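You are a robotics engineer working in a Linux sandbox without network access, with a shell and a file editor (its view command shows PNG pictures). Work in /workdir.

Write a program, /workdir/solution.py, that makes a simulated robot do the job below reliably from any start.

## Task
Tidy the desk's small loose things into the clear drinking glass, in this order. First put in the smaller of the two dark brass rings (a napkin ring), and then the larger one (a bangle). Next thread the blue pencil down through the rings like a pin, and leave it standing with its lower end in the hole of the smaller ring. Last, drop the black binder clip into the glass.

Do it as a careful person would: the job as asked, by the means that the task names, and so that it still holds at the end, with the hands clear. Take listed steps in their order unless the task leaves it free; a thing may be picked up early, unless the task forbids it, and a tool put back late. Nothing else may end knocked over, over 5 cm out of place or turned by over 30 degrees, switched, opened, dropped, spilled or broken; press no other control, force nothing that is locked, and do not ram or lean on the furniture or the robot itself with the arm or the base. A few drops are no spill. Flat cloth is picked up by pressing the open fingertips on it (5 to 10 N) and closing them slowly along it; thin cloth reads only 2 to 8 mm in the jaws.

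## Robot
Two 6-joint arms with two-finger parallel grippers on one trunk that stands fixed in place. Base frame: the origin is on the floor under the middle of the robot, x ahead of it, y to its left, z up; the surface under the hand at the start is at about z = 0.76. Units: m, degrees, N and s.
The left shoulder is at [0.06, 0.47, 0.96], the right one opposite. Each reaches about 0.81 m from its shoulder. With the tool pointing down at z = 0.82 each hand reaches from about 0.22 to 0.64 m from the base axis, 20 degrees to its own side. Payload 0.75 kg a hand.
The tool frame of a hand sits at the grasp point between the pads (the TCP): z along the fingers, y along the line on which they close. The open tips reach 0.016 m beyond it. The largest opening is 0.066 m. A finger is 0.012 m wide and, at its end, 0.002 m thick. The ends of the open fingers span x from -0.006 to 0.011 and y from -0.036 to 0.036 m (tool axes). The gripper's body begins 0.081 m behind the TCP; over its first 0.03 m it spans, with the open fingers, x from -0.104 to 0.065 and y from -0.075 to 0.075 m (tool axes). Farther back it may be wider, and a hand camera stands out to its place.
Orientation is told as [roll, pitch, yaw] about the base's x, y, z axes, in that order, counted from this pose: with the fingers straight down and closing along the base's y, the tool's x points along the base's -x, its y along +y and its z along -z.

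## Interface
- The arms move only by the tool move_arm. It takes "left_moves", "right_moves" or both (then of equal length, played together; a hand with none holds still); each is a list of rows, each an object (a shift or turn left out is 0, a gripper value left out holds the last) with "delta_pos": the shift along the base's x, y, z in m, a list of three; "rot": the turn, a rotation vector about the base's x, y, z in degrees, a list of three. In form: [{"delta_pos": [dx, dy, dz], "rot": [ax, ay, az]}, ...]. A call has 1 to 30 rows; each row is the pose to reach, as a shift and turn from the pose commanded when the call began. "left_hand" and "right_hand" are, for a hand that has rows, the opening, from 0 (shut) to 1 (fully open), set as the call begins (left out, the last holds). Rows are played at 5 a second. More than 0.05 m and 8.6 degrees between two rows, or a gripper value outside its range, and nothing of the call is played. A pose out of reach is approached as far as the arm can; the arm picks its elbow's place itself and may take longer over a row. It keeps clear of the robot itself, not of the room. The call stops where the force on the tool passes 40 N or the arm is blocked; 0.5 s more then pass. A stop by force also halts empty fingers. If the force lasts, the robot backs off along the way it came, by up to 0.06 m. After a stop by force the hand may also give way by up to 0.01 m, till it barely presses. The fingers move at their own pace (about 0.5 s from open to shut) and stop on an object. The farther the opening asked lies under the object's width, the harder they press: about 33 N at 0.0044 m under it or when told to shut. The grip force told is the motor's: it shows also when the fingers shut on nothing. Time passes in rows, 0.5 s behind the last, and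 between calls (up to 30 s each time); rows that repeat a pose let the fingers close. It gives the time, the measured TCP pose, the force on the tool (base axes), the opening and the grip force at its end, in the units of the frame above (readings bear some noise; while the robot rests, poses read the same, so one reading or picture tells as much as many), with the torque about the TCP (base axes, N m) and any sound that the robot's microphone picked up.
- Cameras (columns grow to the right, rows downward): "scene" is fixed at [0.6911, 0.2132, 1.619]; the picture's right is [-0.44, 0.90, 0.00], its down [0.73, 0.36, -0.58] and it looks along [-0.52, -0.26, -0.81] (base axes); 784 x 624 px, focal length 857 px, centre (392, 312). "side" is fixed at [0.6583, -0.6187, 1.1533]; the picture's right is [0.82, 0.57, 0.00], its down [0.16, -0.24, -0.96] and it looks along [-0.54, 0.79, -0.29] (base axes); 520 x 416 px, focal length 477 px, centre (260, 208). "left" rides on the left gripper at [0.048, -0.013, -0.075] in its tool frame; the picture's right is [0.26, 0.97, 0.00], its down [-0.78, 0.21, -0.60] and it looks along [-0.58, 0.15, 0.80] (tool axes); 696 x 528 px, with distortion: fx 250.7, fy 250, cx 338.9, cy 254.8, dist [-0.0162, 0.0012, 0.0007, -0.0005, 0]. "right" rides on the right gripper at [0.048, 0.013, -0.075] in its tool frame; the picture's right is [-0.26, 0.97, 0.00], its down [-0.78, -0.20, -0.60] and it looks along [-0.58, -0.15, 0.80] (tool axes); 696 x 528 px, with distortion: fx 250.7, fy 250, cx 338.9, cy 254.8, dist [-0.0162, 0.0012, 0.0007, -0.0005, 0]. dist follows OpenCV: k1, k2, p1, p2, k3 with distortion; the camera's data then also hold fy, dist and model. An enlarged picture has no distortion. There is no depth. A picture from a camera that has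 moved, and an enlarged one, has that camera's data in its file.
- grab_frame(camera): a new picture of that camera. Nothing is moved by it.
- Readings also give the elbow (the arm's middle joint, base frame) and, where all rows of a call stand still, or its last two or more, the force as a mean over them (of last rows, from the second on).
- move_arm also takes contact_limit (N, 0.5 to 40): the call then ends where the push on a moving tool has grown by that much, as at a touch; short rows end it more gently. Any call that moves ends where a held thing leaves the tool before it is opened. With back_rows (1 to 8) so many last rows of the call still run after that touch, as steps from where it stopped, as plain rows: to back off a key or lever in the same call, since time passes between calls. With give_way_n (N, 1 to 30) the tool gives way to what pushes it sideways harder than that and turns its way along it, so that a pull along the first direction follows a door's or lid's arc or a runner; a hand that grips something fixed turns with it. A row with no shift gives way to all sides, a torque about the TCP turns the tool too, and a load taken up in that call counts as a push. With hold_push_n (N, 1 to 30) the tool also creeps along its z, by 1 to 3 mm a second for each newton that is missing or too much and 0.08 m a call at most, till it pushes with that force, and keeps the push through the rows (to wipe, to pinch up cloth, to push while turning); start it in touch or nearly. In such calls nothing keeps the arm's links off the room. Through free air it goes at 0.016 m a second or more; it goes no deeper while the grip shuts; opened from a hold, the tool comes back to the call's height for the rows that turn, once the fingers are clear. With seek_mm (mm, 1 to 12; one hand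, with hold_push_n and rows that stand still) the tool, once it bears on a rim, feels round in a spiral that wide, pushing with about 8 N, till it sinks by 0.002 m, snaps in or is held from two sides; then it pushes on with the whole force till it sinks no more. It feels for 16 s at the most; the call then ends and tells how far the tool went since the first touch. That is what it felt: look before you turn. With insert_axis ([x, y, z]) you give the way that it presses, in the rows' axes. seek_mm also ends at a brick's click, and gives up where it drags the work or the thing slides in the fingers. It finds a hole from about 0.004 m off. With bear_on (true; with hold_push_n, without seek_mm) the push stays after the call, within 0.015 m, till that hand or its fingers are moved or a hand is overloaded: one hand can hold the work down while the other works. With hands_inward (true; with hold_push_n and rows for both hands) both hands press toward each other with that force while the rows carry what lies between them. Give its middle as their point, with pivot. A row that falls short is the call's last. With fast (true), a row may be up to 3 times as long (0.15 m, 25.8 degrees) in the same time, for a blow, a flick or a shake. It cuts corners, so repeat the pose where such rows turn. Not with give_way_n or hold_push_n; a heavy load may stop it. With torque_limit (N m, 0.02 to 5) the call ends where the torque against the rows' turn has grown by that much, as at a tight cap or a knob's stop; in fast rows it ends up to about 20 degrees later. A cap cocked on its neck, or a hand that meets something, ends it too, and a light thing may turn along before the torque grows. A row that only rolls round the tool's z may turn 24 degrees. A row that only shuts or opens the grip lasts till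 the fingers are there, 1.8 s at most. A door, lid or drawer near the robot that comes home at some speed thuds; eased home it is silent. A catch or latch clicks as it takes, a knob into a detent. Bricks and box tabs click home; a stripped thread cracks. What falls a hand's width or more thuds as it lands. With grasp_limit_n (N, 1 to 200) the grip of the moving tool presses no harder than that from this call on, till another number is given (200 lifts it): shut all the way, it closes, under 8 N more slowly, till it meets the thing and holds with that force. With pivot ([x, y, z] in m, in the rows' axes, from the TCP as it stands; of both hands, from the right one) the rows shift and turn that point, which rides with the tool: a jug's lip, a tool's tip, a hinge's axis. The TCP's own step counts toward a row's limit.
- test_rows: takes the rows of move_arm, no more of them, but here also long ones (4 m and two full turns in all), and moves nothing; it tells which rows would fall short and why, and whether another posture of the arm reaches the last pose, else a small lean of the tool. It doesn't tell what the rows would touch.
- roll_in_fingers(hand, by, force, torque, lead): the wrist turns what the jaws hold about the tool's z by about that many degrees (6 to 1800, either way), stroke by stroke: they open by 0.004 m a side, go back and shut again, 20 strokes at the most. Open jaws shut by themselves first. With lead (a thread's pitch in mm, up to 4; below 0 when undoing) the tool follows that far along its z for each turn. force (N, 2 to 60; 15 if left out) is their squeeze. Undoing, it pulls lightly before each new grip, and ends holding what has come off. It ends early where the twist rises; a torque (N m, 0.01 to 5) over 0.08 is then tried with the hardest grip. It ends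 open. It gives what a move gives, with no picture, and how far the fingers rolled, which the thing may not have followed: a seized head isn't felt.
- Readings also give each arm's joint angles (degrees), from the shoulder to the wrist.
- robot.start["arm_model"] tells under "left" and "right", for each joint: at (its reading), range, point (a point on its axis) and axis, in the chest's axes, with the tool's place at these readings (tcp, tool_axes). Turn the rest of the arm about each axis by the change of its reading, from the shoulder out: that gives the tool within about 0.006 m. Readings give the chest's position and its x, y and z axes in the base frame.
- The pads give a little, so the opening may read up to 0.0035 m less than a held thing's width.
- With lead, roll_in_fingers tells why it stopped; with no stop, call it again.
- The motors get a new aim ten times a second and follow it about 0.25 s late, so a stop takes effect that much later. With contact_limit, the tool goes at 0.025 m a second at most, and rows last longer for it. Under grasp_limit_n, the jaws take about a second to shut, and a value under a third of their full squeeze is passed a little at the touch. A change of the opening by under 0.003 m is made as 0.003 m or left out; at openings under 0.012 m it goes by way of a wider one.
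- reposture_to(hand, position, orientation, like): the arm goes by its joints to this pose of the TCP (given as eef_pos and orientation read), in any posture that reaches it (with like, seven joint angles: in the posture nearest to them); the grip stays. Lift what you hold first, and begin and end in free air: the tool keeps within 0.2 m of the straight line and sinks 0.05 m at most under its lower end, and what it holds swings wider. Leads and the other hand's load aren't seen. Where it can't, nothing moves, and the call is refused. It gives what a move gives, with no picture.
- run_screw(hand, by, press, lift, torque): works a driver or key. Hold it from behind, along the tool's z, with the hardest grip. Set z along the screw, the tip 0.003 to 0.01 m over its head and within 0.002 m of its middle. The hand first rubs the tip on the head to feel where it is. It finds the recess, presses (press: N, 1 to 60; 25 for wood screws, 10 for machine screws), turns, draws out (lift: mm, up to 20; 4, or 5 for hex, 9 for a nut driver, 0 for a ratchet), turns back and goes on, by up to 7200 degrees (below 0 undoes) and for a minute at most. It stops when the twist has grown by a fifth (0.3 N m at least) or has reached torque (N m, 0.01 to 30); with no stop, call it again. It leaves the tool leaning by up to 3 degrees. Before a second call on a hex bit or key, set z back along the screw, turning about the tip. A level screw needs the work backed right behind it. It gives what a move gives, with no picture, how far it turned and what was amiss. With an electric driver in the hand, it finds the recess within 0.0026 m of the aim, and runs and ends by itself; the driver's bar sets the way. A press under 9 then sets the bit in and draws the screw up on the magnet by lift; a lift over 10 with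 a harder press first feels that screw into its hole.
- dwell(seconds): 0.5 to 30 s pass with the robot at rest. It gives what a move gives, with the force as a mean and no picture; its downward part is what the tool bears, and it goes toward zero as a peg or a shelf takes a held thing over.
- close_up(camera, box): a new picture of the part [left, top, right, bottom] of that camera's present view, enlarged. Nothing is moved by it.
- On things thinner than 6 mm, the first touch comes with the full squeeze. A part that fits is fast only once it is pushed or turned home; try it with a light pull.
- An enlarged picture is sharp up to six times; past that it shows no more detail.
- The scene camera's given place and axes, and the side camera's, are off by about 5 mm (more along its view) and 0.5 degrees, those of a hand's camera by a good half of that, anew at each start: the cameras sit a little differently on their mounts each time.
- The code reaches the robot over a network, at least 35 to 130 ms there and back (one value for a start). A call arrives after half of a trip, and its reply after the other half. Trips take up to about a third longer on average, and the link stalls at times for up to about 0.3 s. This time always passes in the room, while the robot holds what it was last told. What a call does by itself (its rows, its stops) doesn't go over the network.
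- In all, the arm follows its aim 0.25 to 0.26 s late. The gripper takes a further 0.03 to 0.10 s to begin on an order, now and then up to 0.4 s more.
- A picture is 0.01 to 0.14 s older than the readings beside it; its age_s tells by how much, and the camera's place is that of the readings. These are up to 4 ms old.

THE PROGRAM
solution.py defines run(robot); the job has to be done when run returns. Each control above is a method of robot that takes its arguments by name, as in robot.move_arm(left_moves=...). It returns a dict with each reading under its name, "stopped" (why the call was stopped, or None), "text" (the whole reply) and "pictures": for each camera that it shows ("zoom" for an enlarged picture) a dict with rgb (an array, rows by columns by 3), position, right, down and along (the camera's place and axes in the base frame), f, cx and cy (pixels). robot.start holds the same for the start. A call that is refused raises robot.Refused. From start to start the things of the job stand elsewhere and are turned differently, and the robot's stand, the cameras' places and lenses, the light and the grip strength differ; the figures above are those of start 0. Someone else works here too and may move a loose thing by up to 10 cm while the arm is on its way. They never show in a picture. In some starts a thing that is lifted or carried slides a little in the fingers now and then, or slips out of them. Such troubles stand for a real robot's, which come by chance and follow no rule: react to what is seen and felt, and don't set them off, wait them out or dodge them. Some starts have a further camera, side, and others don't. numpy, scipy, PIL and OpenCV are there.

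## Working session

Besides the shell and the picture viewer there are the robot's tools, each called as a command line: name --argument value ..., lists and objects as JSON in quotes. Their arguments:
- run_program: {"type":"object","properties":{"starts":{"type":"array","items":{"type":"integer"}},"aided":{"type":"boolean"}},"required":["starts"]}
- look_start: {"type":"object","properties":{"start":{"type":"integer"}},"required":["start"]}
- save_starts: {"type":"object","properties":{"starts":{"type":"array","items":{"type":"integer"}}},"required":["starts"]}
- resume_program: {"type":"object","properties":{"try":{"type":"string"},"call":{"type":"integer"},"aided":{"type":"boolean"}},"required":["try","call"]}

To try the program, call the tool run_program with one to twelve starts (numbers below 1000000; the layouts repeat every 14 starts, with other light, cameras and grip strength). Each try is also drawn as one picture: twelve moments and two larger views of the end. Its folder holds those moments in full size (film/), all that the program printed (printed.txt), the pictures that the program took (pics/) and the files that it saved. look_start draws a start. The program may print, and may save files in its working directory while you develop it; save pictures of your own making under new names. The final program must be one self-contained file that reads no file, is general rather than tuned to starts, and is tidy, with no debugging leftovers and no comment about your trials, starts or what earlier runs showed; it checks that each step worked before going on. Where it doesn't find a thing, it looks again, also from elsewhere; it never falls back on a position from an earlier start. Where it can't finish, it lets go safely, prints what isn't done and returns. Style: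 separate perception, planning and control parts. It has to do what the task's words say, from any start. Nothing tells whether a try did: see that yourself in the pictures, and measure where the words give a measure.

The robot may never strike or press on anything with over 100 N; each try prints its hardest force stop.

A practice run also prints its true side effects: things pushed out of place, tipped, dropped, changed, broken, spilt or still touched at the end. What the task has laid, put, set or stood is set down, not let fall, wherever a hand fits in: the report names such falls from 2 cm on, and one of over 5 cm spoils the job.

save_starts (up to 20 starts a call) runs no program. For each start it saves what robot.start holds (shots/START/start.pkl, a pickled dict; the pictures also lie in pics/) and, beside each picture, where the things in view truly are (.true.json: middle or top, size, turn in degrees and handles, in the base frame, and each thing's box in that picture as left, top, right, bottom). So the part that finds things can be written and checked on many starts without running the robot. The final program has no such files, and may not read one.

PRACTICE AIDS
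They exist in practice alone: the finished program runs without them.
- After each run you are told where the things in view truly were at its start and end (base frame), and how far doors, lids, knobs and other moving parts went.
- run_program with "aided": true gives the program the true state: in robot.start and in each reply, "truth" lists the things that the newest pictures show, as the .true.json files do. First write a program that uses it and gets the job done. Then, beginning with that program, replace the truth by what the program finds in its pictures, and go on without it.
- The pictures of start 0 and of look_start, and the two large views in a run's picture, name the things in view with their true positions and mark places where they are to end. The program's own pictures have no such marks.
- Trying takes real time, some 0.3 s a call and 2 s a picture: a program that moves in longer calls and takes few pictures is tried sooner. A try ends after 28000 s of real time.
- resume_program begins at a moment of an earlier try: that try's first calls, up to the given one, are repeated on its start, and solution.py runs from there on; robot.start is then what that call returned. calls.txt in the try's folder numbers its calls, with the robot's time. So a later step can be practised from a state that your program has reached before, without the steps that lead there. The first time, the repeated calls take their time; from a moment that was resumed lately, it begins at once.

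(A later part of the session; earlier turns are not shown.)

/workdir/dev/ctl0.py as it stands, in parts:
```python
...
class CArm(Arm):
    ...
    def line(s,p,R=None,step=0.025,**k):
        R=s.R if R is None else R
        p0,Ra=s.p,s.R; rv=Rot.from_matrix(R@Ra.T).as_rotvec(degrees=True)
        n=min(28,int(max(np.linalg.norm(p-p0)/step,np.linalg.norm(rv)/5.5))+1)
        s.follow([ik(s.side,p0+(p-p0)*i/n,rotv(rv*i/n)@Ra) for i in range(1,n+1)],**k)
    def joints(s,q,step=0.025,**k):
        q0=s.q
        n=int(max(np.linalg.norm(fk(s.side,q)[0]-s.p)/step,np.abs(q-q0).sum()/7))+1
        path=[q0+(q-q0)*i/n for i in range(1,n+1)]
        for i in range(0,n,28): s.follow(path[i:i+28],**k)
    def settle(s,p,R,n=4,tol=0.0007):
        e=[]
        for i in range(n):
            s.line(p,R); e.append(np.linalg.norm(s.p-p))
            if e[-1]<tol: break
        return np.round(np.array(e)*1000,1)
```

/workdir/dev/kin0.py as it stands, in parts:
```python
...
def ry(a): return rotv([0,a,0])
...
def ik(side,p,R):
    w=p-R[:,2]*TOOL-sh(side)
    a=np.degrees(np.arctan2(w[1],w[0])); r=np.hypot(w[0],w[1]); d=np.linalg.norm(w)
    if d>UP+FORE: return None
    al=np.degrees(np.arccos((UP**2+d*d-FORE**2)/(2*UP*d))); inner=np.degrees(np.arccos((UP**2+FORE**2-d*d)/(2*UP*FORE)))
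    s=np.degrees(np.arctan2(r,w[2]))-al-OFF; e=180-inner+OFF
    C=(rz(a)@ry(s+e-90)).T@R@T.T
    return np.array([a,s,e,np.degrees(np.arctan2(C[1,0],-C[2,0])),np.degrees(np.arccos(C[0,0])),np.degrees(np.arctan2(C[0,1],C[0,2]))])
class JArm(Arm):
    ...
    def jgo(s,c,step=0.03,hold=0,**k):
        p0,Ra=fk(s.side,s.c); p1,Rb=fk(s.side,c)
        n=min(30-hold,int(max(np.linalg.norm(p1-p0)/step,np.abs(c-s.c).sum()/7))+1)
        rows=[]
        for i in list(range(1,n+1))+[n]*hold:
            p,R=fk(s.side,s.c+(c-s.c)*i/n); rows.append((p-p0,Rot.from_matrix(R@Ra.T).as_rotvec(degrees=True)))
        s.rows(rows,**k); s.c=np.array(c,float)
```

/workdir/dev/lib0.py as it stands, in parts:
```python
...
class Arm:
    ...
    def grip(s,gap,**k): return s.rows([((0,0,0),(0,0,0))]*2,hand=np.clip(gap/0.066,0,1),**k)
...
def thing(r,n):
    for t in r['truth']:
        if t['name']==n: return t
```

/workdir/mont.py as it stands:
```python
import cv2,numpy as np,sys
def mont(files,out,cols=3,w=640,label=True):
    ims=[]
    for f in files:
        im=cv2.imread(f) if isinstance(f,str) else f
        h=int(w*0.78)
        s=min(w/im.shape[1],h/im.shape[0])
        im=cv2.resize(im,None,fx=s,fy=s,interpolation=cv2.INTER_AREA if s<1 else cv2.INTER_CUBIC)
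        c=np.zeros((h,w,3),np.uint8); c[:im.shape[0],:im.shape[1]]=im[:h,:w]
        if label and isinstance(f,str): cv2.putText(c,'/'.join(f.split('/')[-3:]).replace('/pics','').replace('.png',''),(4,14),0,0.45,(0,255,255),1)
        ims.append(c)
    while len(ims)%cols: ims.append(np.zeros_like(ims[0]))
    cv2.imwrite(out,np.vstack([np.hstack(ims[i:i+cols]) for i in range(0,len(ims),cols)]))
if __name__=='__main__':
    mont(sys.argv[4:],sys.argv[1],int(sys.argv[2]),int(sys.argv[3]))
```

View /workdir/v/a.png

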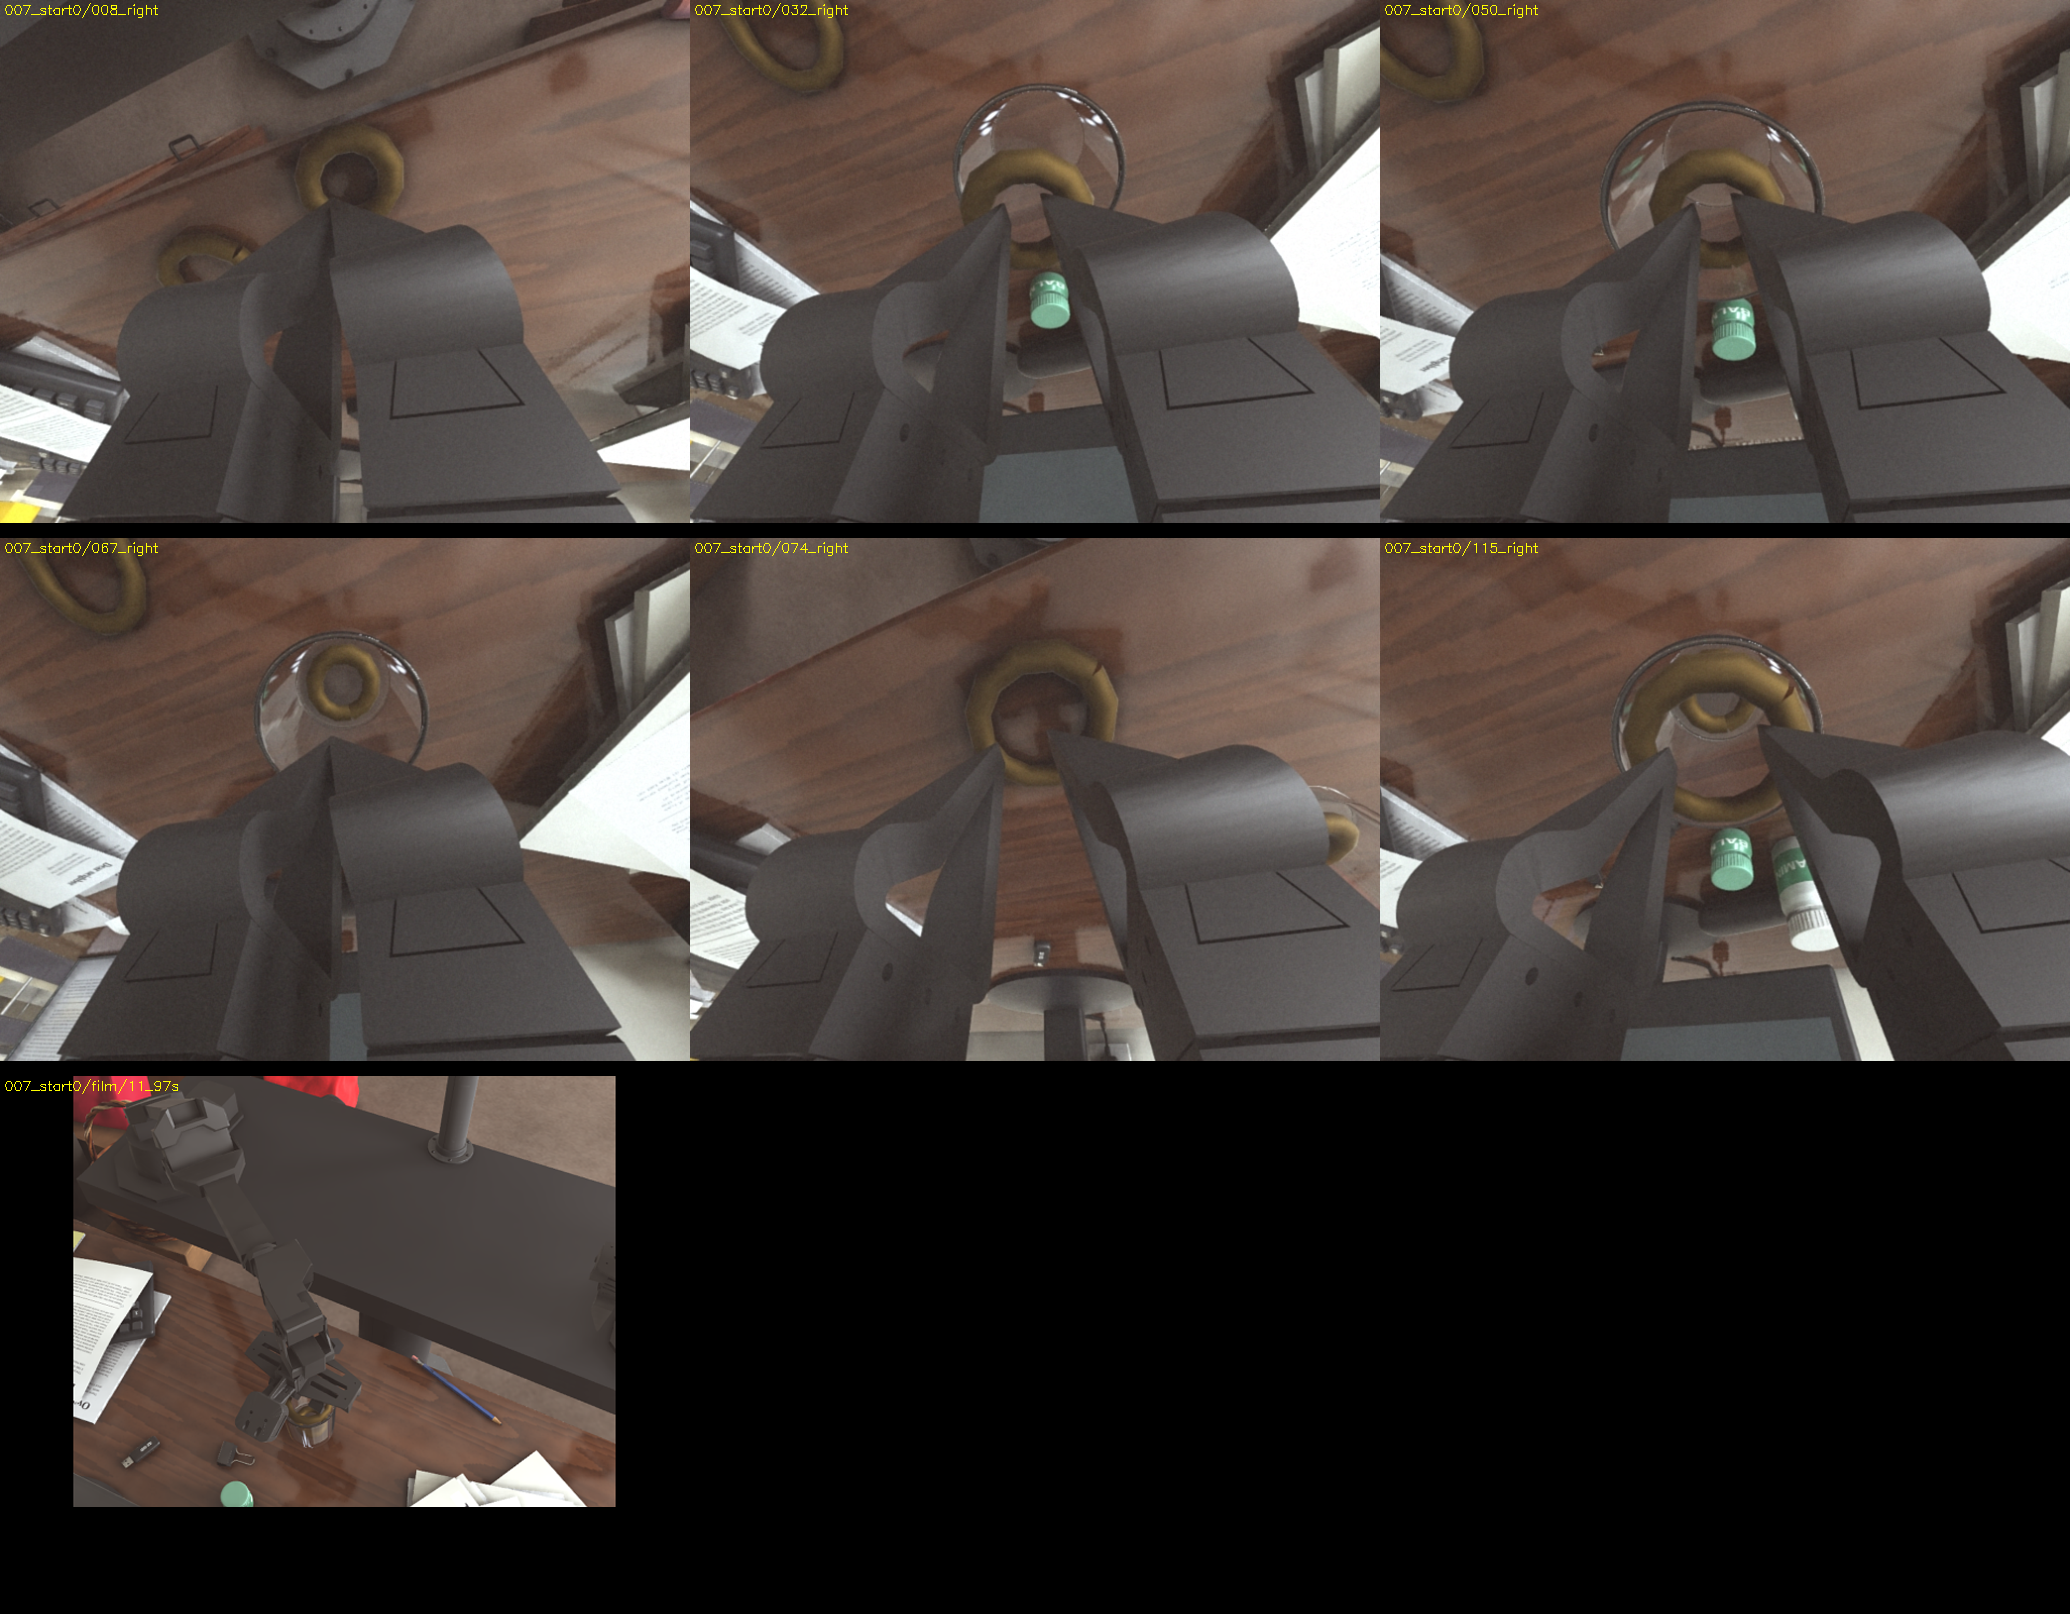

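```bash
cd /workdir; sed -n '75,100p' runs/007_start0/calls.txt | tr '\n' ';'; cat > solution.py <<'E'
import sys; sys.path.insert(0,'/workdir/dev')
from ctl0 import *
import json
np.set_printoptions(precision=4,suppress=True,linewidth=200)
def run(robot):
    L=CArm(robot,'left'); Rr=CArm(robot,'right')
    g=np.array(thing(robot.start,'tumbler')['centre'])
    A,B=(L,Rr) if g[1]>0.02 else (Rr,L)
    B.joints(ik(B.side,np.array([0.25,0.35*np.sign(B.p[1]),1.05]),R0))
    name='brass bangle'
    b=np.array(thing(robot.start,name)['centre'])
    def look():
        r=robot.grab_frame(camera=A.side); t=thing(r,name); gl=thing(r,'tumbler'); return t,gl
    A.line(np.array([*b[:2],0.92]),R0,hand=0.02/0.066)
    A.settle(np.array([*b[:2],0.79]),R0,n=3)
    for i in range(12):
        z0=A.p[2]; A.line(np.array([*b[:2],z0-0.002]),R0)
        if z0-A.p[2]<0.0006 and A.p[2]<0.783: break
    A.grip(0.05)
    A.line(A.p+[0,0,0.02],R0,step=0.005)
    A.line(np.array([*b[:2],0.92]),R0)
    R=ry(-35)@R0
    A.settle(np.array([*g[:2],0.92]),R,n=2)
    t,gl=look(); off=np.array(t['centre'])-A.p
    for h in (0.024,0.016,0.01,0.004):
        tgt=g-off; tgt[2]=0.852+h-off[2]
        e=A.settle(tgt,R,n=2,tol=0.001)
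        t,gl=look(); print(h,e,t['centre'],t['tilt'],gl['centre'],gl['tilt'],A.F,A.gap)
    A.grip(0.015)
    A.line(A.p-R[:,2]*0.05,R,step=0.01)
    t,gl=look(); print(t,gl)
    A.line(A.p+[-0.05,0.2*np.sign(B.p[1])*-1,0.08],R0)
    for cam in('scene','side'):
        c=robot.start['pictures'][cam]; d=g-c['position']; z=d@c['along']; u=np.array([c['cx']+c['f']*(d@c['right'])/z,c['cy']+c['f']*(d@c['down'])/z]); h=0.08*c['f']/z
        robot.close_up(camera=cam,box=[int(u[0]-h*1.25),int(u[1]-h),int(u[0]+h*1.25),int(u[1]+h)])
E
```

```text
75 71.8 s move_arm;76 77.6 s move_arm;77 79.2 s move_arm;78 80.9 s move_arm;79 83.0 s move_arm;80 83.8 s move_arm;81 84.6 s move_arm;82 85.5 s move_arm;83 85.6 s grab_frame;84 86.4 s move_arm;85 87.2 s move_arm;86 88.0 s move_arm;87 88.1 s grab_frame;88 89.2 s move_arm;89 90.0 s move_arm;90 90.8 s move_arm;91 90.9 s grab_frame;92 91.8 s move_arm;93 92.6 s move_arm;94 93.4 s move_arm;95 93.5 s grab_frame;96 94.3 s move_arm;97 95.2 s move_arm;98 96.3 s move_arm;99 96.4 s grab_frame;100 97.4 s move_arm;
```

run_program --starts '[0,4]' --aided true

```text
start 0: the program ran to its end; ended at 41 s after 36 calls; force stops 0; side effects: none; picture: runs/008_start0/film.png
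truly, at the start (base frame, m): napkin ring middle [0.239, -0.02, 0.766], turned 6.0 degrees; tumbler middle [0.391, 0.005, 0.806], turned 66.0 degrees; brass bangle middle [0.275, -0.122, 0.766], turned 121.0 degrees; pencil middle [0.239, 0.182, 0.764], turned 73.0 degrees; binder clip middle [0.484, -0.068, 0.768], turned 14.0 degrees; lid middle [0.575, 0.03, 0.844], turned -90.0 degrees; lid middle [0.54, -0.03, 0.799], turned -90.0 degrees; vitamin bottle middle [0.575, 0.03, 0.804], turned -90.0 degrees; balm jar middle [0.54, -0.03, 0.781], turned -90.0 degrees; stapled report middle [0.5, 0.32, 0.773], turned -70.0 degrees; file folder middle [0.55, 0.302, 0.798], turned 58.0 degrees; file folder middle [0.51, 0.326, 0.781], turned 14.0 degrees; lid middle [0.67, 0.09, 0.879], turned -90.0 degrees; letter middle [0.55, 0.32, 0.803], its own corners [[0.374, 0.313, 0.803], [0.512, 0.148, 0.803], [0.726, 0.327, 0.803], [0.587, 0.492, 0.803]], 100% lying open; stapled report middle [0.54, 0.32, 0.79], turned -30.0 degrees; file folder middle [0.47, 0.35, 0.764], turned -30.0 degrees
truly, at the end (base frame, m): napkin ring middle [0.239, -0.02, 0.766], turned 6.0 degrees; tumbler middle [0.391, 0.005, 0.806], turned 66.0 degrees; brass bangle middle [0.391, 0.005, 0.836], turned 117.0 degrees; pencil middle [0.239, 0.182, 0.764], turned 73.0 degrees; binder clip middle [0.484, -0.068, 0.768], turned 14.0 degrees; usb stick middle [0.54, -0.2, 0.764], turned -20.0 degrees; stapled manual middle [0.425, -0.41, 0.763], turned -82.0 degrees; letter middle [0.41, -0.445, 0.787], its own corners [[0.273, -0.368, 0.79], [0.301, -0.555, 0.77], [0.547, -0.522, 0.789], [0.518, -0.335, 0.766]], 100% lying open; lid middle [0.54, -0.03, 0.799], turned -90.0 degrees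; balm jar middle [0.54, -0.03, 0.781], turned -90.0 degrees; file folder middle [0.47, 0.35, 0.764], turned -30.0 degrees; monitor middle [0.7, -0.215, 0.975], turned -88.0 degrees; lid middle [0.575, 0.03, 0.844], turned -90.0 degrees; stapled report middle [0.5, 0.32, 0.773], turned -70.0 degrees; file folder middle [0.51, 0.326, 0.781], turned 14.0 degrees; letter middle [0.55, 0.32, 0.803], its own corners [[0.374, 0.313, 0.803], [0.512, 0.148, 0.803], [0.726, 0.327, 0.803], [0.587, 0.492, 0.803]], 100% lying open
0.024 [1.7 3.1] [0.391, 0.004, 0.873] 36 [0.391, 0.005, 0.806] 0 [ 5.5 13.2  0.5] 0.0355
0.016 [1.7 1.4] [0.39, 0.005, 0.866] 36 [0.391, 0.005, 0.806] 0 [1.7 6.  5.1] 0.0355
0.01 [1.6 2.2] [0.393, 0.004, 0.863] 36 [0.391, 0.005, 0.806] 0 [ -8.7 -19.9   1.1] 0.0355
0.004 [1.3 1.5] [0.39, 0.004, 0.857] 36 [0.391, 0.005, 0.806] 0 [ -6.6 -20.    0.6] 0.0355
{'name': 'brass bangle', 'centre': [0.391, 0.005, 0.836], 'size': [0.077, 0.077, 0.017], 'yaw': 117.0, 'tilt': 35, 'foot_top_z': [0.799, 0.873]} {'name': 'tumbler', 'centre': [0.391, 0.005, 0.806], 'size': [0.08, 0.078, 0.092], 'yaw': 66.0, 'tilt': 0, 'foot_top_z': [0.76, 0.852]}

start 4: the program ran to its end; ended at 40 s after 34 calls; force stops 0; side effects: none; picture: runs/008_start4/film.png
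truly, at the start (base frame, m): napkin ring middle [0.333, -0.12, 0.766], turned -119.0 degrees; tumbler middle [0.33, 0.1, 0.806], turned -90.0 degrees; brass bangle middle [0.37, -0.009, 0.766], turned -115.0 degrees; pencil middle [0.314, 0.17, 0.764], turned 174.0 degrees; binder clip middle [0.472, -0.007, 0.768], turned 180.0 degrees; letter middle [0.41, -0.345, 0.787], its own corners [[0.273, -0.268, 0.79], [0.301, -0.455, 0.77], [0.547, -0.422, 0.789], [0.518, -0.235, 0.766]], 100% lying open; stapled manual middle [0.425, -0.31, 0.763], turned -82.0 degrees; lid middle [0.575, 0.13, 0.844], turned -90.0 degrees; lid middle [0.54, 0.07, 0.799], turned -90.0 degrees; usb stick middle [0.54, -0.1, 0.764], turned -20.0 degrees; monitor middle [0.7, -0.115, 0.975], turned -88.0 degrees; vitamin bottle middle [0.575, 0.13, 0.804], turned -90.0 degrees; balm jar middle [0.54, 0.07, 0.781], turned -90.0 degrees; keyboard middle [0.445, -0.425, 0.778], turned -52.0 degrees; lid middle [0.67, 0.19, 0.879], turned -90.0 degrees; file folder middle [0.55, 0.402, 0.798], turned 58.0 degrees
truly, at the end (base frame, m): napkin ring middle [0.333, -0.12, 0.766], turned -119.0 degrees; tumbler middle [0.33, 0.099, 0.806], turned -91.0 degrees; brass bangle middle [0.331, 0.099, 0.834], turned -116.0 degrees; pencil middle [0.314, 0.17, 0.764], turned 174.0 degrees; binder clip middle [0.472, -0.007, 0.768], turned 180.0 degrees; letter middle [0.41, -0.345, 0.787], its own corners [[0.273, -0.268, 0.79], [0.301, -0.455, 0.77], [0.547, -0.422, 0.789], [0.518, -0.235, 0.766]], 100% lying open; file folder middle [0.47, 0.45, 0.764], turned -30.0 degrees; stapled report middle [0.5, 0.42, 0.773], turned -70.0 degrees; file folder middle [0.51, 0.426, 0.781], turned 14.0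 degrees; stapled manual middle [0.425, -0.31, 0.763], turned -82.0 degrees; keyboard middle [0.445, -0.425, 0.778], turned -52.0 degrees; file folder middle [0.55, 0.402, 0.798], turned 58.0 degrees; stapled report middle [0.54, 0.42, 0.79], turned -30.0 degrees; letter middle [0.55, 0.42, 0.803], its own corners [[0.374, 0.413, 0.803], [0.513, 0.248, 0.803], [0.726, 0.427, 0.803], [0.588, 0.592, 0.803]], 100% lying open; keyboard enter key middle [0.485, -0.472, 0.786], slid to -0.0 (shut 0.0, open 0.003); legal pad middle [0.37, -0.58, 0.763], turned 10.0 degrees
truly, parts that move: keyboard enter key slides from 0 (shut) to 3 (open) mm: -0 at the start, -0 to -0 on the way, -0 at the end; keyboard print key slides from 0 (shut) to 3 (open) mm: -0 at the start, -0 to -0 on the way, -0 at the end
0.024 [1.9 1.4] [0.329, 0.098, 0.874] 33 [0.33, 0.1, 0.806] 0 [-6.6 13.8  2.3] 0.0351
0.016 [0.3] [0.328, 0.098, 0.867] 33 [0.33, 0.1, 0.806] 0 [ 1.  -3.2  6.7] 0.0351
0.01 [0.9] [0.328, 0.099, 0.861] 33 [0.33, 0.1, 0.806] 0 [ 0.7 -3.1  6.9] 0.0351
0.004 [1.1 1.8] [0.328, 0.099, 0.854] 33 [0.33, 0.099, 0.806] 0 [-5.3 12.6  0.3] 0.0351
{'name': 'brass bangle', 'centre': [0.331, 0.099, 0.834], 'size': [0.077, 0.077, 0.017], 'yaw': -116.0, 'tilt': 33, 'foot_top_z': [0.8, 0.868]} {'name': 'tumbler', 'centre': [0.33, 0.099, 0.806], 'size': [0.08, 0.078, 0.092], 'yaw': -91.0, 'tilt': 0, 'foot_top_z': [0.76, 0.852]}
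```

```bash
cd /workdir; python3 mont.py v/a.png 3 600 $(ls runs/008_start0/pics/*.png | tail -3) $(ls runs/008_start4/pics/*.png | tail -3)
```

```text
(no output)
```

View /workdir/v/a.png

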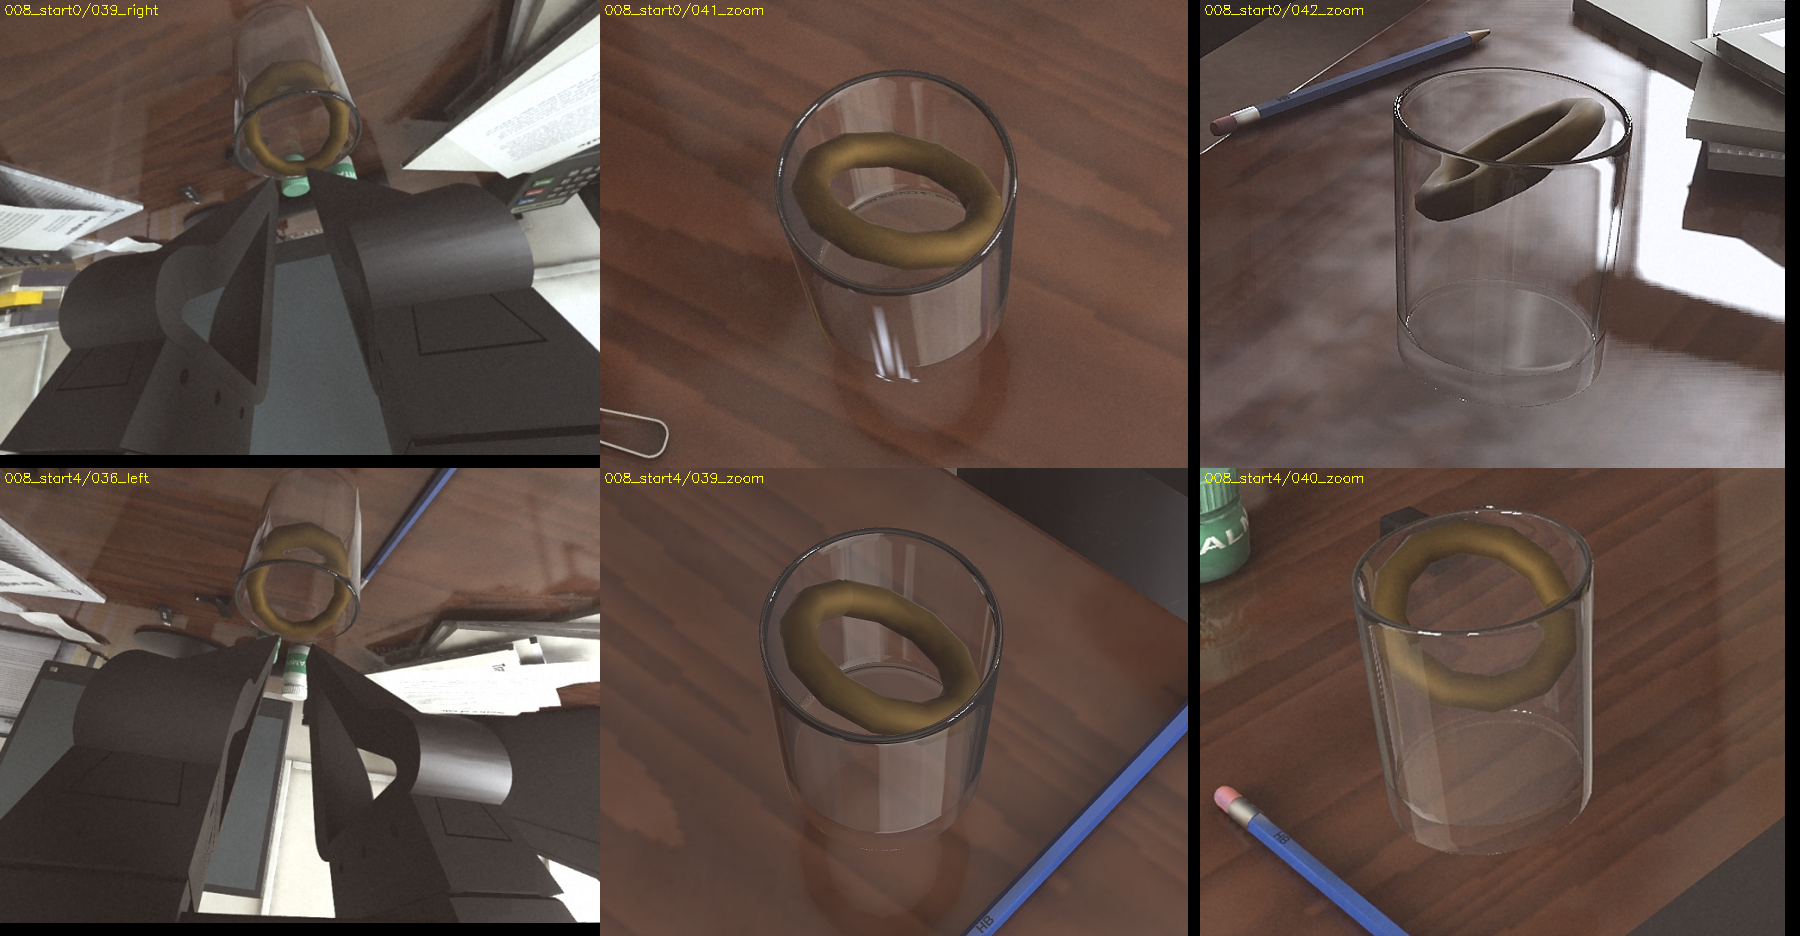

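```bash
cd /workdir; cat > solution.py <<'E'
import sys; sys.path.insert(0,'/workdir/dev')
from ctl0 import *
import pickle
def run(robot):
    rng=np.random.default_rng(1)
    L=JArm(robot,'left'); Rr=JArm(robot,'right')
    Rr.jgo(ik('right',np.array([0.25,-0.35,1.05]),R0))
    log=[]
    for p,R in (([0.38,0.0,0.93],R0),([0.3,0.1,0.92],R0),([0.33,0.1,0.95],ry(-40)@R0)):
        q=ik('left',np.array(p),R); L.jgo(q)
        e=Rot.from_matrix(R@R0.T).as_euler('xyz',degrees=True)
        L.r=robot.reposture_to(hand='left',position=p,orientation=[float(x) for x in e],like=L.r['left_joint angles'])
        L.c=q.copy(); log.append((L.c.copy(),L.q,L.F,L.r['left_moment'],1,L.r['clock']))
        for i in range(70):
            sc=rng.choice([0,0.3,1.0,1.0,2.0],size=6)*np.array([.4,1,.7,.5,.5,.5])
            c=L.c+rng.normal(size=6)*sc-0.15*(L.c-q)
            if i%10==9: c=L.c.copy()
            L.jgo(c); log.append((L.c.copy(),L.q,L.F,L.r['left_moment'],0,L.r['clock']))
    pickle.dump(log,open('log.pkl','wb'))
E
```

```text
(no output)
```

run_program --starts '[7]'

```text
start 7: the program ran to its end; ended at 182 s after 217 calls; force stops 0; side effects: none; picture: runs/009_start7/film.png
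truly, at the start (base frame, m): napkin ring middle [0.383, -0.157, 0.766], turned -100.0 degrees; tumbler middle [0.368, -0.033, 0.806], turned 45.0 degrees; brass bangle middle [0.516, -0.162, 0.766], turned 43.0 degrees; pencil middle [0.536, 0.057, 0.764], turned 154.0 degrees; binder clip middle [0.617, -0.15, 0.768], turned -51.0 degrees; lid middle [0.675, -0.02, 0.844], turned -90.0 degrees; lid middle [0.64, -0.08, 0.799], turned -90.0 degrees; stapled report middle [0.6, 0.27, 0.773], turned -70.0 degrees; file folder middle [0.57, 0.3, 0.764], turned -30.0 degrees; file folder middle [0.61, 0.276, 0.781], turned 14.0 degrees; vitamin bottle middle [0.675, -0.02, 0.804], turned -90.0 degrees; balm jar middle [0.64, -0.08, 0.781], turned -90.0 degrees; file folder middle [0.65, 0.252, 0.798], turned 58.0 degrees; letter middle [0.65, 0.27, 0.803], its own corners [[0.474, 0.263, 0.803], [0.612, 0.098, 0.803], [0.826, 0.277, 0.803], [0.687, 0.442, 0.803]], 100% lying open; stapled report middle [0.64, 0.27, 0.79], turned -30.0 degrees
truly, at the end (base frame, m): napkin ring middle [0.383, -0.157, 0.766], turned -100.0 degrees; tumbler middle [0.38, 0.023, 0.806], turned 48.0 degrees; brass bangle middle [0.516, -0.162, 0.766], turned 43.0 degrees; pencil middle [0.536, 0.057, 0.764], turned 154.0 degrees; binder clip middle [0.617, -0.15, 0.768], turned -51.0 degrees; file folder middle [0.57, 0.3, 0.764], turned -30.0 degrees; stapled report middle [0.6, 0.27, 0.773], turned -70.0 degrees; file folder middle [0.61, 0.276, 0.781], turned 14.0 degrees; lid middle [0.675, -0.02, 0.844], turned -90.0 degrees; lid middle [0.64, -0.08, 0.799], turned -90.0 degrees; file folder middle [0.65, 0.252, 0.798], turned 58.0 degrees; stapled report middle [0.64, 0.27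, 0.79], turned -30.0 degrees; letter middle [0.65, 0.27, 0.803], its own corners [[0.474, 0.263, 0.803], [0.612, 0.098, 0.803], [0.826, 0.277, 0.803], [0.687, 0.442, 0.803]], 100% lying open; vitamin bottle middle [0.675, -0.02, 0.804], turned -90.0 degrees; balm jar middle [0.64, -0.08, 0.781], turned -90.0 degrees; letter middle [0.51, -0.495, 0.787], its own corners [[0.373, -0.418, 0.79], [0.401, -0.605, 0.77], [0.647, -0.572, 0.789], [0.618, -0.385, 0.766]], 100% lying open
```

```bash
cd /workdir; cat > dev/plot.py <<'E'
import cv2,numpy as np
def panel(series,w=1100,h=170,title=''):
    im=np.full((h,w,3),255,np.uint8); lo=min(np.min(s) for s in series); hi=max(np.max(s) for s in series)+1e-9
    for s,c in zip(series,[(0,0,220),(200,0,0),(0,150,0),(0,0,0)]):
        pts=np.c_[np.linspace(30,w-5,len(s)),h-5-(np.array(s)-lo)/(hi-lo)*(h-10)].astype(np.int32)
        cv2.polylines(im,[pts],False,c,1,cv2.LINE_AA)
        for p in pts: cv2.circle(im,tuple(int(x) for x in p),2,c,-1)
    cv2.putText(im,'%.2f %s'%(hi,title),(0,12),0,0.4,(0,0,0)); cv2.putText(im,'%.2f'%lo,(0,h-3),0,0.4,(0,0,0))
    return im
E
python3 - <<'E'
import pickle,glob,sys; sys.path.insert(0,'dev')
from plot import *
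from kin0 import *
log=pickle.load(open(glob.glob('runs/009*/log.pkl')[0],'rb'))
C=np.array([l[0] for l in log]);Q=np.array([l[1] for l in log])
rows=[]
for j in range(5):
    rows.append(np.hstack([panel([C[k*71:(k+1)*71,j],Q[k*71:(k+1)*71,j]],w=900,title=f'j{j} pose{k}') for k in range(2)]))
cv2.imwrite('v/a.png',np.vstack(rows))
for k in range(3):
    c=C[k*71:(k+1)*71];q=Q[k*71:(k+1)*71]
    for j in range(6):
        best=None
        for b in np.arange(0,2,0.02):
          for g in np.arange(-1.5,1.5,0.03):
            pred=np.clip(q[:-1,j],c[1:,j]+g-b,c[1:,j]+g+b); e=np.sqrt(np.mean((pred-q[1:,j])**2))
            if best is None or e<best[0]: best=(e,b,g)
        print(k,j,np.round(best,2),end=' | ')
    print()
E
```

```text
0 0 [0.06 0.12 0.  ] | 0 1 [0.18 1.42 1.47] | 0 2 [0.38 0.18 0.42] | 0 3 [ 0.12  0.12 -0.03] | 0 4 [0.25 0.14 0.  ] | 0 5 [0.12 0.16 0.  ] | 
1 0 [0.07 0.14 0.  ] | 1 1 [0.09 1.12 1.23] | 1 2 [0.16 0.34 0.39] | 1 3 [0.12 0.12 0.  ] | 1 4 [ 0.15  0.12 -0.03] | 1 5 [0.16 0.18 0.03] | 
2 0 [0.07 0.18 0.06] | 2 1 [0.07 1.04 1.2 ] | 2 2 [0.09 0.38 0.3 ] | 2 3 [ 0.15  0.18 -0.27] | 2 4 [ 0.14  0.18 -0.12] | 2 5 [0.19 0.14 0.  ] | 
```

View /workdir/v/a.png

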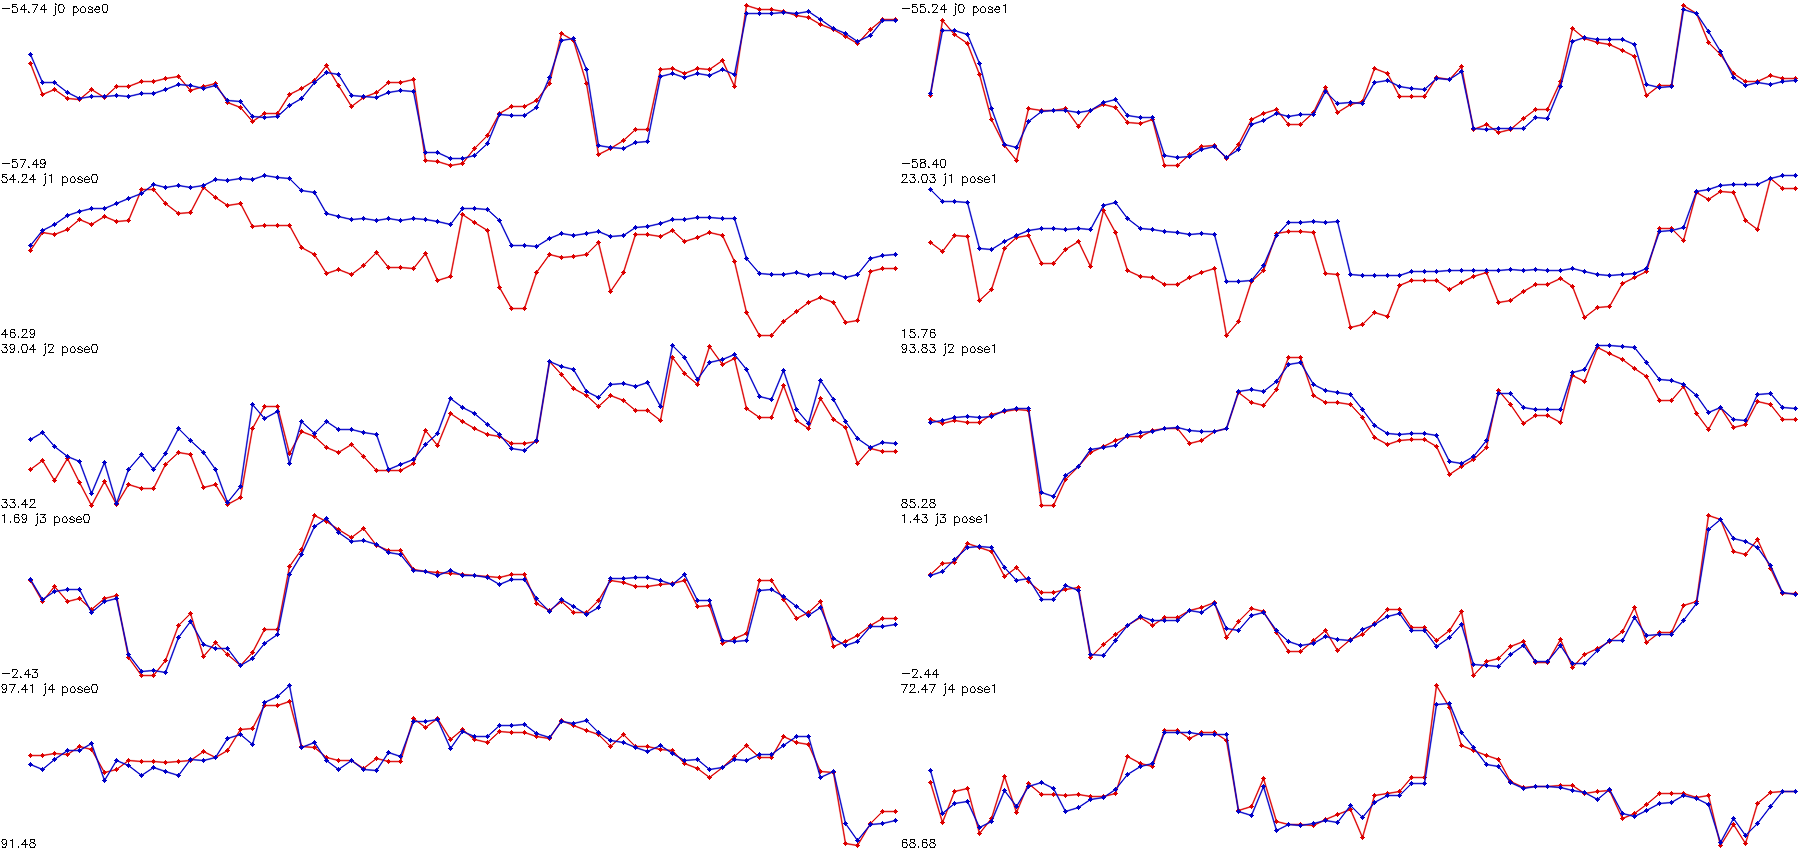

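```bash
mkdir -p /workdir/src; cd /workdir; cat > src/00_base.py <<'E'
"""Put two brass rings, a pencil and a binder clip into a drinking glass.

The parts of this file: geometry, perception, planning, control, and the job itself.
Lengths are in metres and angles in degrees, in the robot's base frame.
"""
from dataclasses import dataclass, field, replace

import cv2
import numpy as np
from scipy import ndimage
from scipy.optimize import least_squares
from scipy.spatial.transform import Rotation

# ======================================================================================
# Geometry
# ======================================================================================

UP = np.array([0.0, 0.0, 1.0])
TOOL_DOWN = np.diag([-1.0, 1.0, -1.0])
DESK_Z = 0.76

FULL_GAP = 0.066
TIP_Z = 0.016


def unit(v):
    v = np.asarray(v, float)
    return v / np.maximum(np.linalg.norm(v, axis=-1, keepdims=True), 1e-12)


def norm(v):
    return float(np.linalg.norm(v))


def turn(rotvec):
    """The rotation matrix of a rotation vector."""
    return Rotation.from_rotvec(np.asarray(rotvec, float), degrees=True).as_matrix()


def turn_between(first, second):
    """The rotation vector that takes one orientation to another."""
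    return Rotation.from_matrix(second @ first.T).as_rotvec(degrees=True)


def heading(azimuth):
    """The level unit vector of an azimuth."""
    a = np.radians(azimuth)
    return np.stack([np.cos(a), np.sin(a), np.zeros_like(a)], axis=-1)


def azimuth_of(v):
    return float(np.degrees(np.arctan2(v[1], v[0])))


def angle_between(a, b):
    return float(np.degrees(np.arccos(np.clip(unit(a) @ unit(b), -1, 1))))


def at_height(point, z):
    return np.array([point[0], point[1], z])


def axis_turn(axis, angle):
    """Rotation matrices about a base axis (0, 1 or 2), for one angle or an array of them."""
    a = np.radians(np.asarray(angle, float))
    i, j = (axis + 1) % 3, (axis + 2) % 3
    m = np.zeros(a.shape + (3, 3))
    m[..., axis, axis] = 1
    m[..., i, i] = m[..., j, j] = np.cos(a)
    m[..., j, i] = np.sin(a)
    m[..., i, j] = -np.sin(a)
    return m


class Kinematics:
    """One arm: waist, shoulder, elbow, forearm roll, wrist pitch and wrist roll."""

    JOINTS = [0, 1, 3, 4, 5, 6]
    FLANGE = np.array([[0.0, 0.0, 1.0], [0.0, 1.0, 0.0], [-1.0, 0.0, 0.0]])

    def __init__(self, model, chest):
        points = np.array(model["point"])
        shoulder, elbow, wrist = points[1], points[3], points[5]
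        self.shoulder = shoulder + np.round(chest, 3)
        self.upper = norm(elbow - shoulder)
        self.fore = norm(wrist - elbow)
        self.hand = norm(np.array(model["tcp"]) - wrist)
        self.crank = angle_between(elbow - shoulder, UP) - model["at"][1]
        spin = np.sign(model["axis"][0][2])
        self.signs = np.array([spin, 1, 1, spin, 1, spin])
        self.limits = np.array(model["range"])[self.JOINTS]

    def from_reading(self, angles):
        return np.array(angles)[self.JOINTS] * self.signs

    def chain(self, q):
        """Elbow, wrist, TCP and tool axes for joint angles."""
        q = np.asarray(q, float)
        waist = axis_turn(2, q[..., 0])
        elbow = self.shoulder + self.upper * (waist @ axis_turn(1, q[..., 1] + self.crank))[..., 2]
        fore = waist @ axis_turn(1, q[..., 1] + q[..., 2] - 90)
        wrist = elbow + self.fore * fore[..., 0]
        axes = fore @ axis_turn(0, q[..., 3]) @ axis_turn(1, q[..., 4]) @ axis_turn(0, q[..., 5]) @ self.FLANGE
        return elbow, wrist, wrist + self.hand * axes[..., 2], axes

    def pose(self, q):
        return self.chain(q)[2:]

    def stretch(self, pos, axes):
        """The wrist's distance from the shoulder, as a share of the most that it can be."""
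        return np.linalg.norm(pos - self.hand * axes[..., 2] - self.shoulder, axis=-1) / (self.upper + self.fore)

    def joints(self, pos, axes):
        """Joint angles for a pose, with the elbow up and the wrist bent down; the arm is straight if out of reach."""
        w = pos - self.hand * axes[..., 2] - self.shoulder
        d = np.clip(np.linalg.norm(w, axis=-1), 0.05, 0.9995 * (self.upper + self.fore))
        lift = np.degrees(np.arccos((self.upper ** 2 + d ** 2 - self.fore ** 2) / (2 * self.upper * d)))
        inner = np.degrees(np.arccos((self.upper ** 2 + self.fore ** 2 - d ** 2) / (2 * self.upper * self.fore)))
        waist = np.degrees(np.arctan2(w[..., 1], w[..., 0]))
        shoulder = np.degrees(np.arctan2(np.hypot(w[..., 0], w[..., 1]), w[..., 2])) - lift - self.crank
        elbow = 180 - inner + self.crank
        fore = axis_turn(2, waist) @ axis_turn(1, shoulder + elbow - 90)
        m = np.swapaxes(fore, -1, -2) @ axes @ self.FLANGE.T
        wrist = np.degrees([np.arctan2(m[..., 1, 0], -m[..., 2, 0]), np.arccos(np.clip(m[..., 0, 0], -1, 1)),
                            np.arctan2(m[..., 0, 1], m[..., 0, 2])])
        return np.stack([waist, shoulder, elbow, *wrist], axis=-1)

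    def jacobian(self, q):
        """Shift of the TCP and turn of the tool per degree of each joint."""
        pos, axes = self.pose(q)
        moved, turned = self.pose(q + 0.01 * np.eye(6))
        spins = Rotation.from_matrix(turned @ axes.T).as_rotvec(degrees=True)
        return (moved - pos).T / 0.01, spins.T / 0.01

E
cat > src/40_control.py <<'E'

# ======================================================================================
# Control
# ======================================================================================


class Blocked(Exception):
    """A move ended against something."""


class Arm:
    """Moves one arm, and makes up for the play that friction leaves in its joints."""

    PLAY = np.array([0.11, 1.0, 0.3, 0.11, 0.11, 0.12])
    ROWS_PER_CALL = 28

    def __init__(self, rig, side):
        self.rig, self.side = rig, side
        start = rig.reading
        self.kin = Kinematics(start["arm_model"][side], start["chest position"])
        self.forget_command()

    def forget_command(self):
        self.command = self.q
        self.slack = np.zeros(6)

    def read(self, name):
        return self.rig.reading[f"{self.side}_{name}"]

    @property
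    def q(self):
        return self.kin.from_reading(self.read("joint angles"))

    @property
    def pos(self):
        return np.array(self.read("eef_pos"))

    @property
    def axes(self):
        return Rotation.from_euler("xyz", self.read("orientation"), degrees=True).as_matrix() @ TOOL_DOWN

    @property
    def gap(self):
        return self.read("finger_gap")

    def play(self, q):
        """Half the width of each joint's dead band; the shoulder's grows with its load."""
        reach = norm((self.kin.chain(q)[1] - self.kin.shoulder)[:2])
        return self.PLAY + np.array([0, 0.9 * max(reach - 0.35, 0), 0, 0, 0, 0])

    def send(self, rows, gap=None, **options):
        options[f"{self.side}_moves"] = [{"delta_pos": [float(x) for x in shift], "rot": [float(x) for x in spin]}
                                         for shift, spin in rows]
        if gap is not None:
            options[f"{self.side}_hand"] = float(np.clip(gap / FULL_GAP, 0, 1))
        self.rig.reading = self.rig.robot.move_arm(**options)
        if self.rig.reading["stopped"]:
            self.forget_command()
            raise Blocked(self.rig.reading["stopped"])

    def follow(self, path, gap=None):
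        """Go through a list of joint angles; a joint that reverses is first taken across its dead band."""
        for first in range(0, len(path), self.ROWS_PER_CALL):
            before = self.q
            play = self.play(before)
            droop = self.command - before - self.slack * play
            from_pos, from_axes = self.kin.pose(self.command)
            rows = []
            for q in path[first:first + self.ROWS_PER_CALL]:
                self.slack = np.clip(self.slack + (q - before) / 0.1, -1, 1)
                self.command = q + droop + self.slack * play
                pos, axes = self.kin.pose(self.command)
                rows.append((pos - from_pos, turn_between(from_axes, axes)))
                before = q
            self.send(rows, gap)

    def line(self, pos, axes=None, step=0.02, gap=None):
        """Move the TCP along a straight line."""
        q = self.q
        from_pos, from_axes = self.kin.pose(q)
        shift = pos - self.pos
        spin = np.zeros(3) if axes is None else turn_between(self.axes, axes)
        count = int(max(norm(shift) / step, norm(spin) / 5)) + 1
        share = np.linspace(0, 1, count + 1)[1:, None]
        self.follow(self.kin.joints(from_pos + share * shift, turn(share * spin) @ from_axes), gap)

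    def trim(self, pos, within=0.0008, tries=3):
        """Take out a small error of position with the joints that have little play."""
        for _ in range(tries):
            error = pos - self.pos
            if norm(error) < within:
                return
            q = self.q
            shift, spin = self.kin.jacobian(q)
            with_shoulder = norm(error) > 0.005
            reluctance = np.diag([0.1, 0.1 if with_shoulder else 10, 0.1, 0.2, 0.1, 0.1])
            system = np.vstack([1000 * shift, (2.0 if with_shoulder else 0.3) * spin, reluctance])
            change = np.linalg.lstsq(system, np.r_[1000 * error, np.zeros(9)], rcond=None)[0]
            self.follow([q + change])

    def grip(self, gap, **options):
        self.send([(np.zeros(3), np.zeros(3))] * 2, gap, **options)


class Rig:
    """The robot, its newest readings and its two arms."""

    def __init__(self, robot):
        self.robot = robot
        self.reading = robot.start
        self.arms = {side: Arm(self, side) for side in ("left", "right")}

E
cat > solution.py <<'E'
exec(open('/workdir/src/00_base.py').read()); exec(open('/workdir/src/40_control.py').read())
np.set_printoptions(precision=4,suppress=True,linewidth=200)
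def thing(r,n):
    for t in r['truth']:
        if t['name']==n: return t
def run(robot):
    rig=Rig(robot); L,Rr=rig.arms.values()
    g=np.array(thing(robot.start,'tumbler')['centre'])
    A,B=(L,Rr) if g[1]>0.02 else (Rr,L)
    B.line(np.array([0.25,0.35*np.sign(B.pos[1]),1.05]),TOOL_DOWN)
    name='brass bangle'
    b=np.array(thing(robot.start,name)['centre'])
    def look():
        r=robot.grab_frame(camera=A.side); t=thing(r,name); gl=thing(r,'tumbler'); return t,gl
    errs=[]
    def go(p,R=None,**k):
        A.line(p,R,**k); e=norm(A.pos-p); A.trim(p); errs.append((e,norm(A.pos-p)))
    R=turn([0,22,0])@TOOL_DOWN
    A.line(at_height(b,0.92),R,gap=0.02)
    p=at_height(b,0.766)-R[:,2]*0.011
    go(p+[0,0,0.015],R)
    for i in range(14):
        z0=A.pos[2]; A.line(at_height(p,z0-0.002))
        if z0-A.pos[2]<0.0006 and A.pos[2]<0.783: break
    A.grip(0.05); print('gap',A.gap,A.pos)
    A.line(A.pos+[0,0,0.02],step=0.005)
    A.line(at_height(b,0.92))
    for k in range(9):
        R=turn([0,0,k*3.5])@turn([0,-6,0])@TOOL_DOWN
        go(at_height(g,0.89),R)
        t,gl=look(); off=np.array(t['centre'])-A.pos; g=np.array(gl['centre'])
        for h in (0.018,0.01,0.004):
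            go(at_height(g,0.852+h)-off)
        t,gl=look(); s=f"{k} held {t['centre']} {t['tilt']} {t['yaw']}"
        A.grip(0.025)
        t,gl=look(); print(s,'->',t['centre'],t['tilt'],t['yaw'],'glass',gl['centre'],gl['yaw'])
        go(np.array(t['centre'])-off)
        A.grip(0.05)
        A.line(A.pos+[0,0,0.03],step=0.005)
    e=np.array(errs)*1000; print(np.percentile(e,[50,80,95,100],axis=0).T)
E
```

```text
(no output)
```

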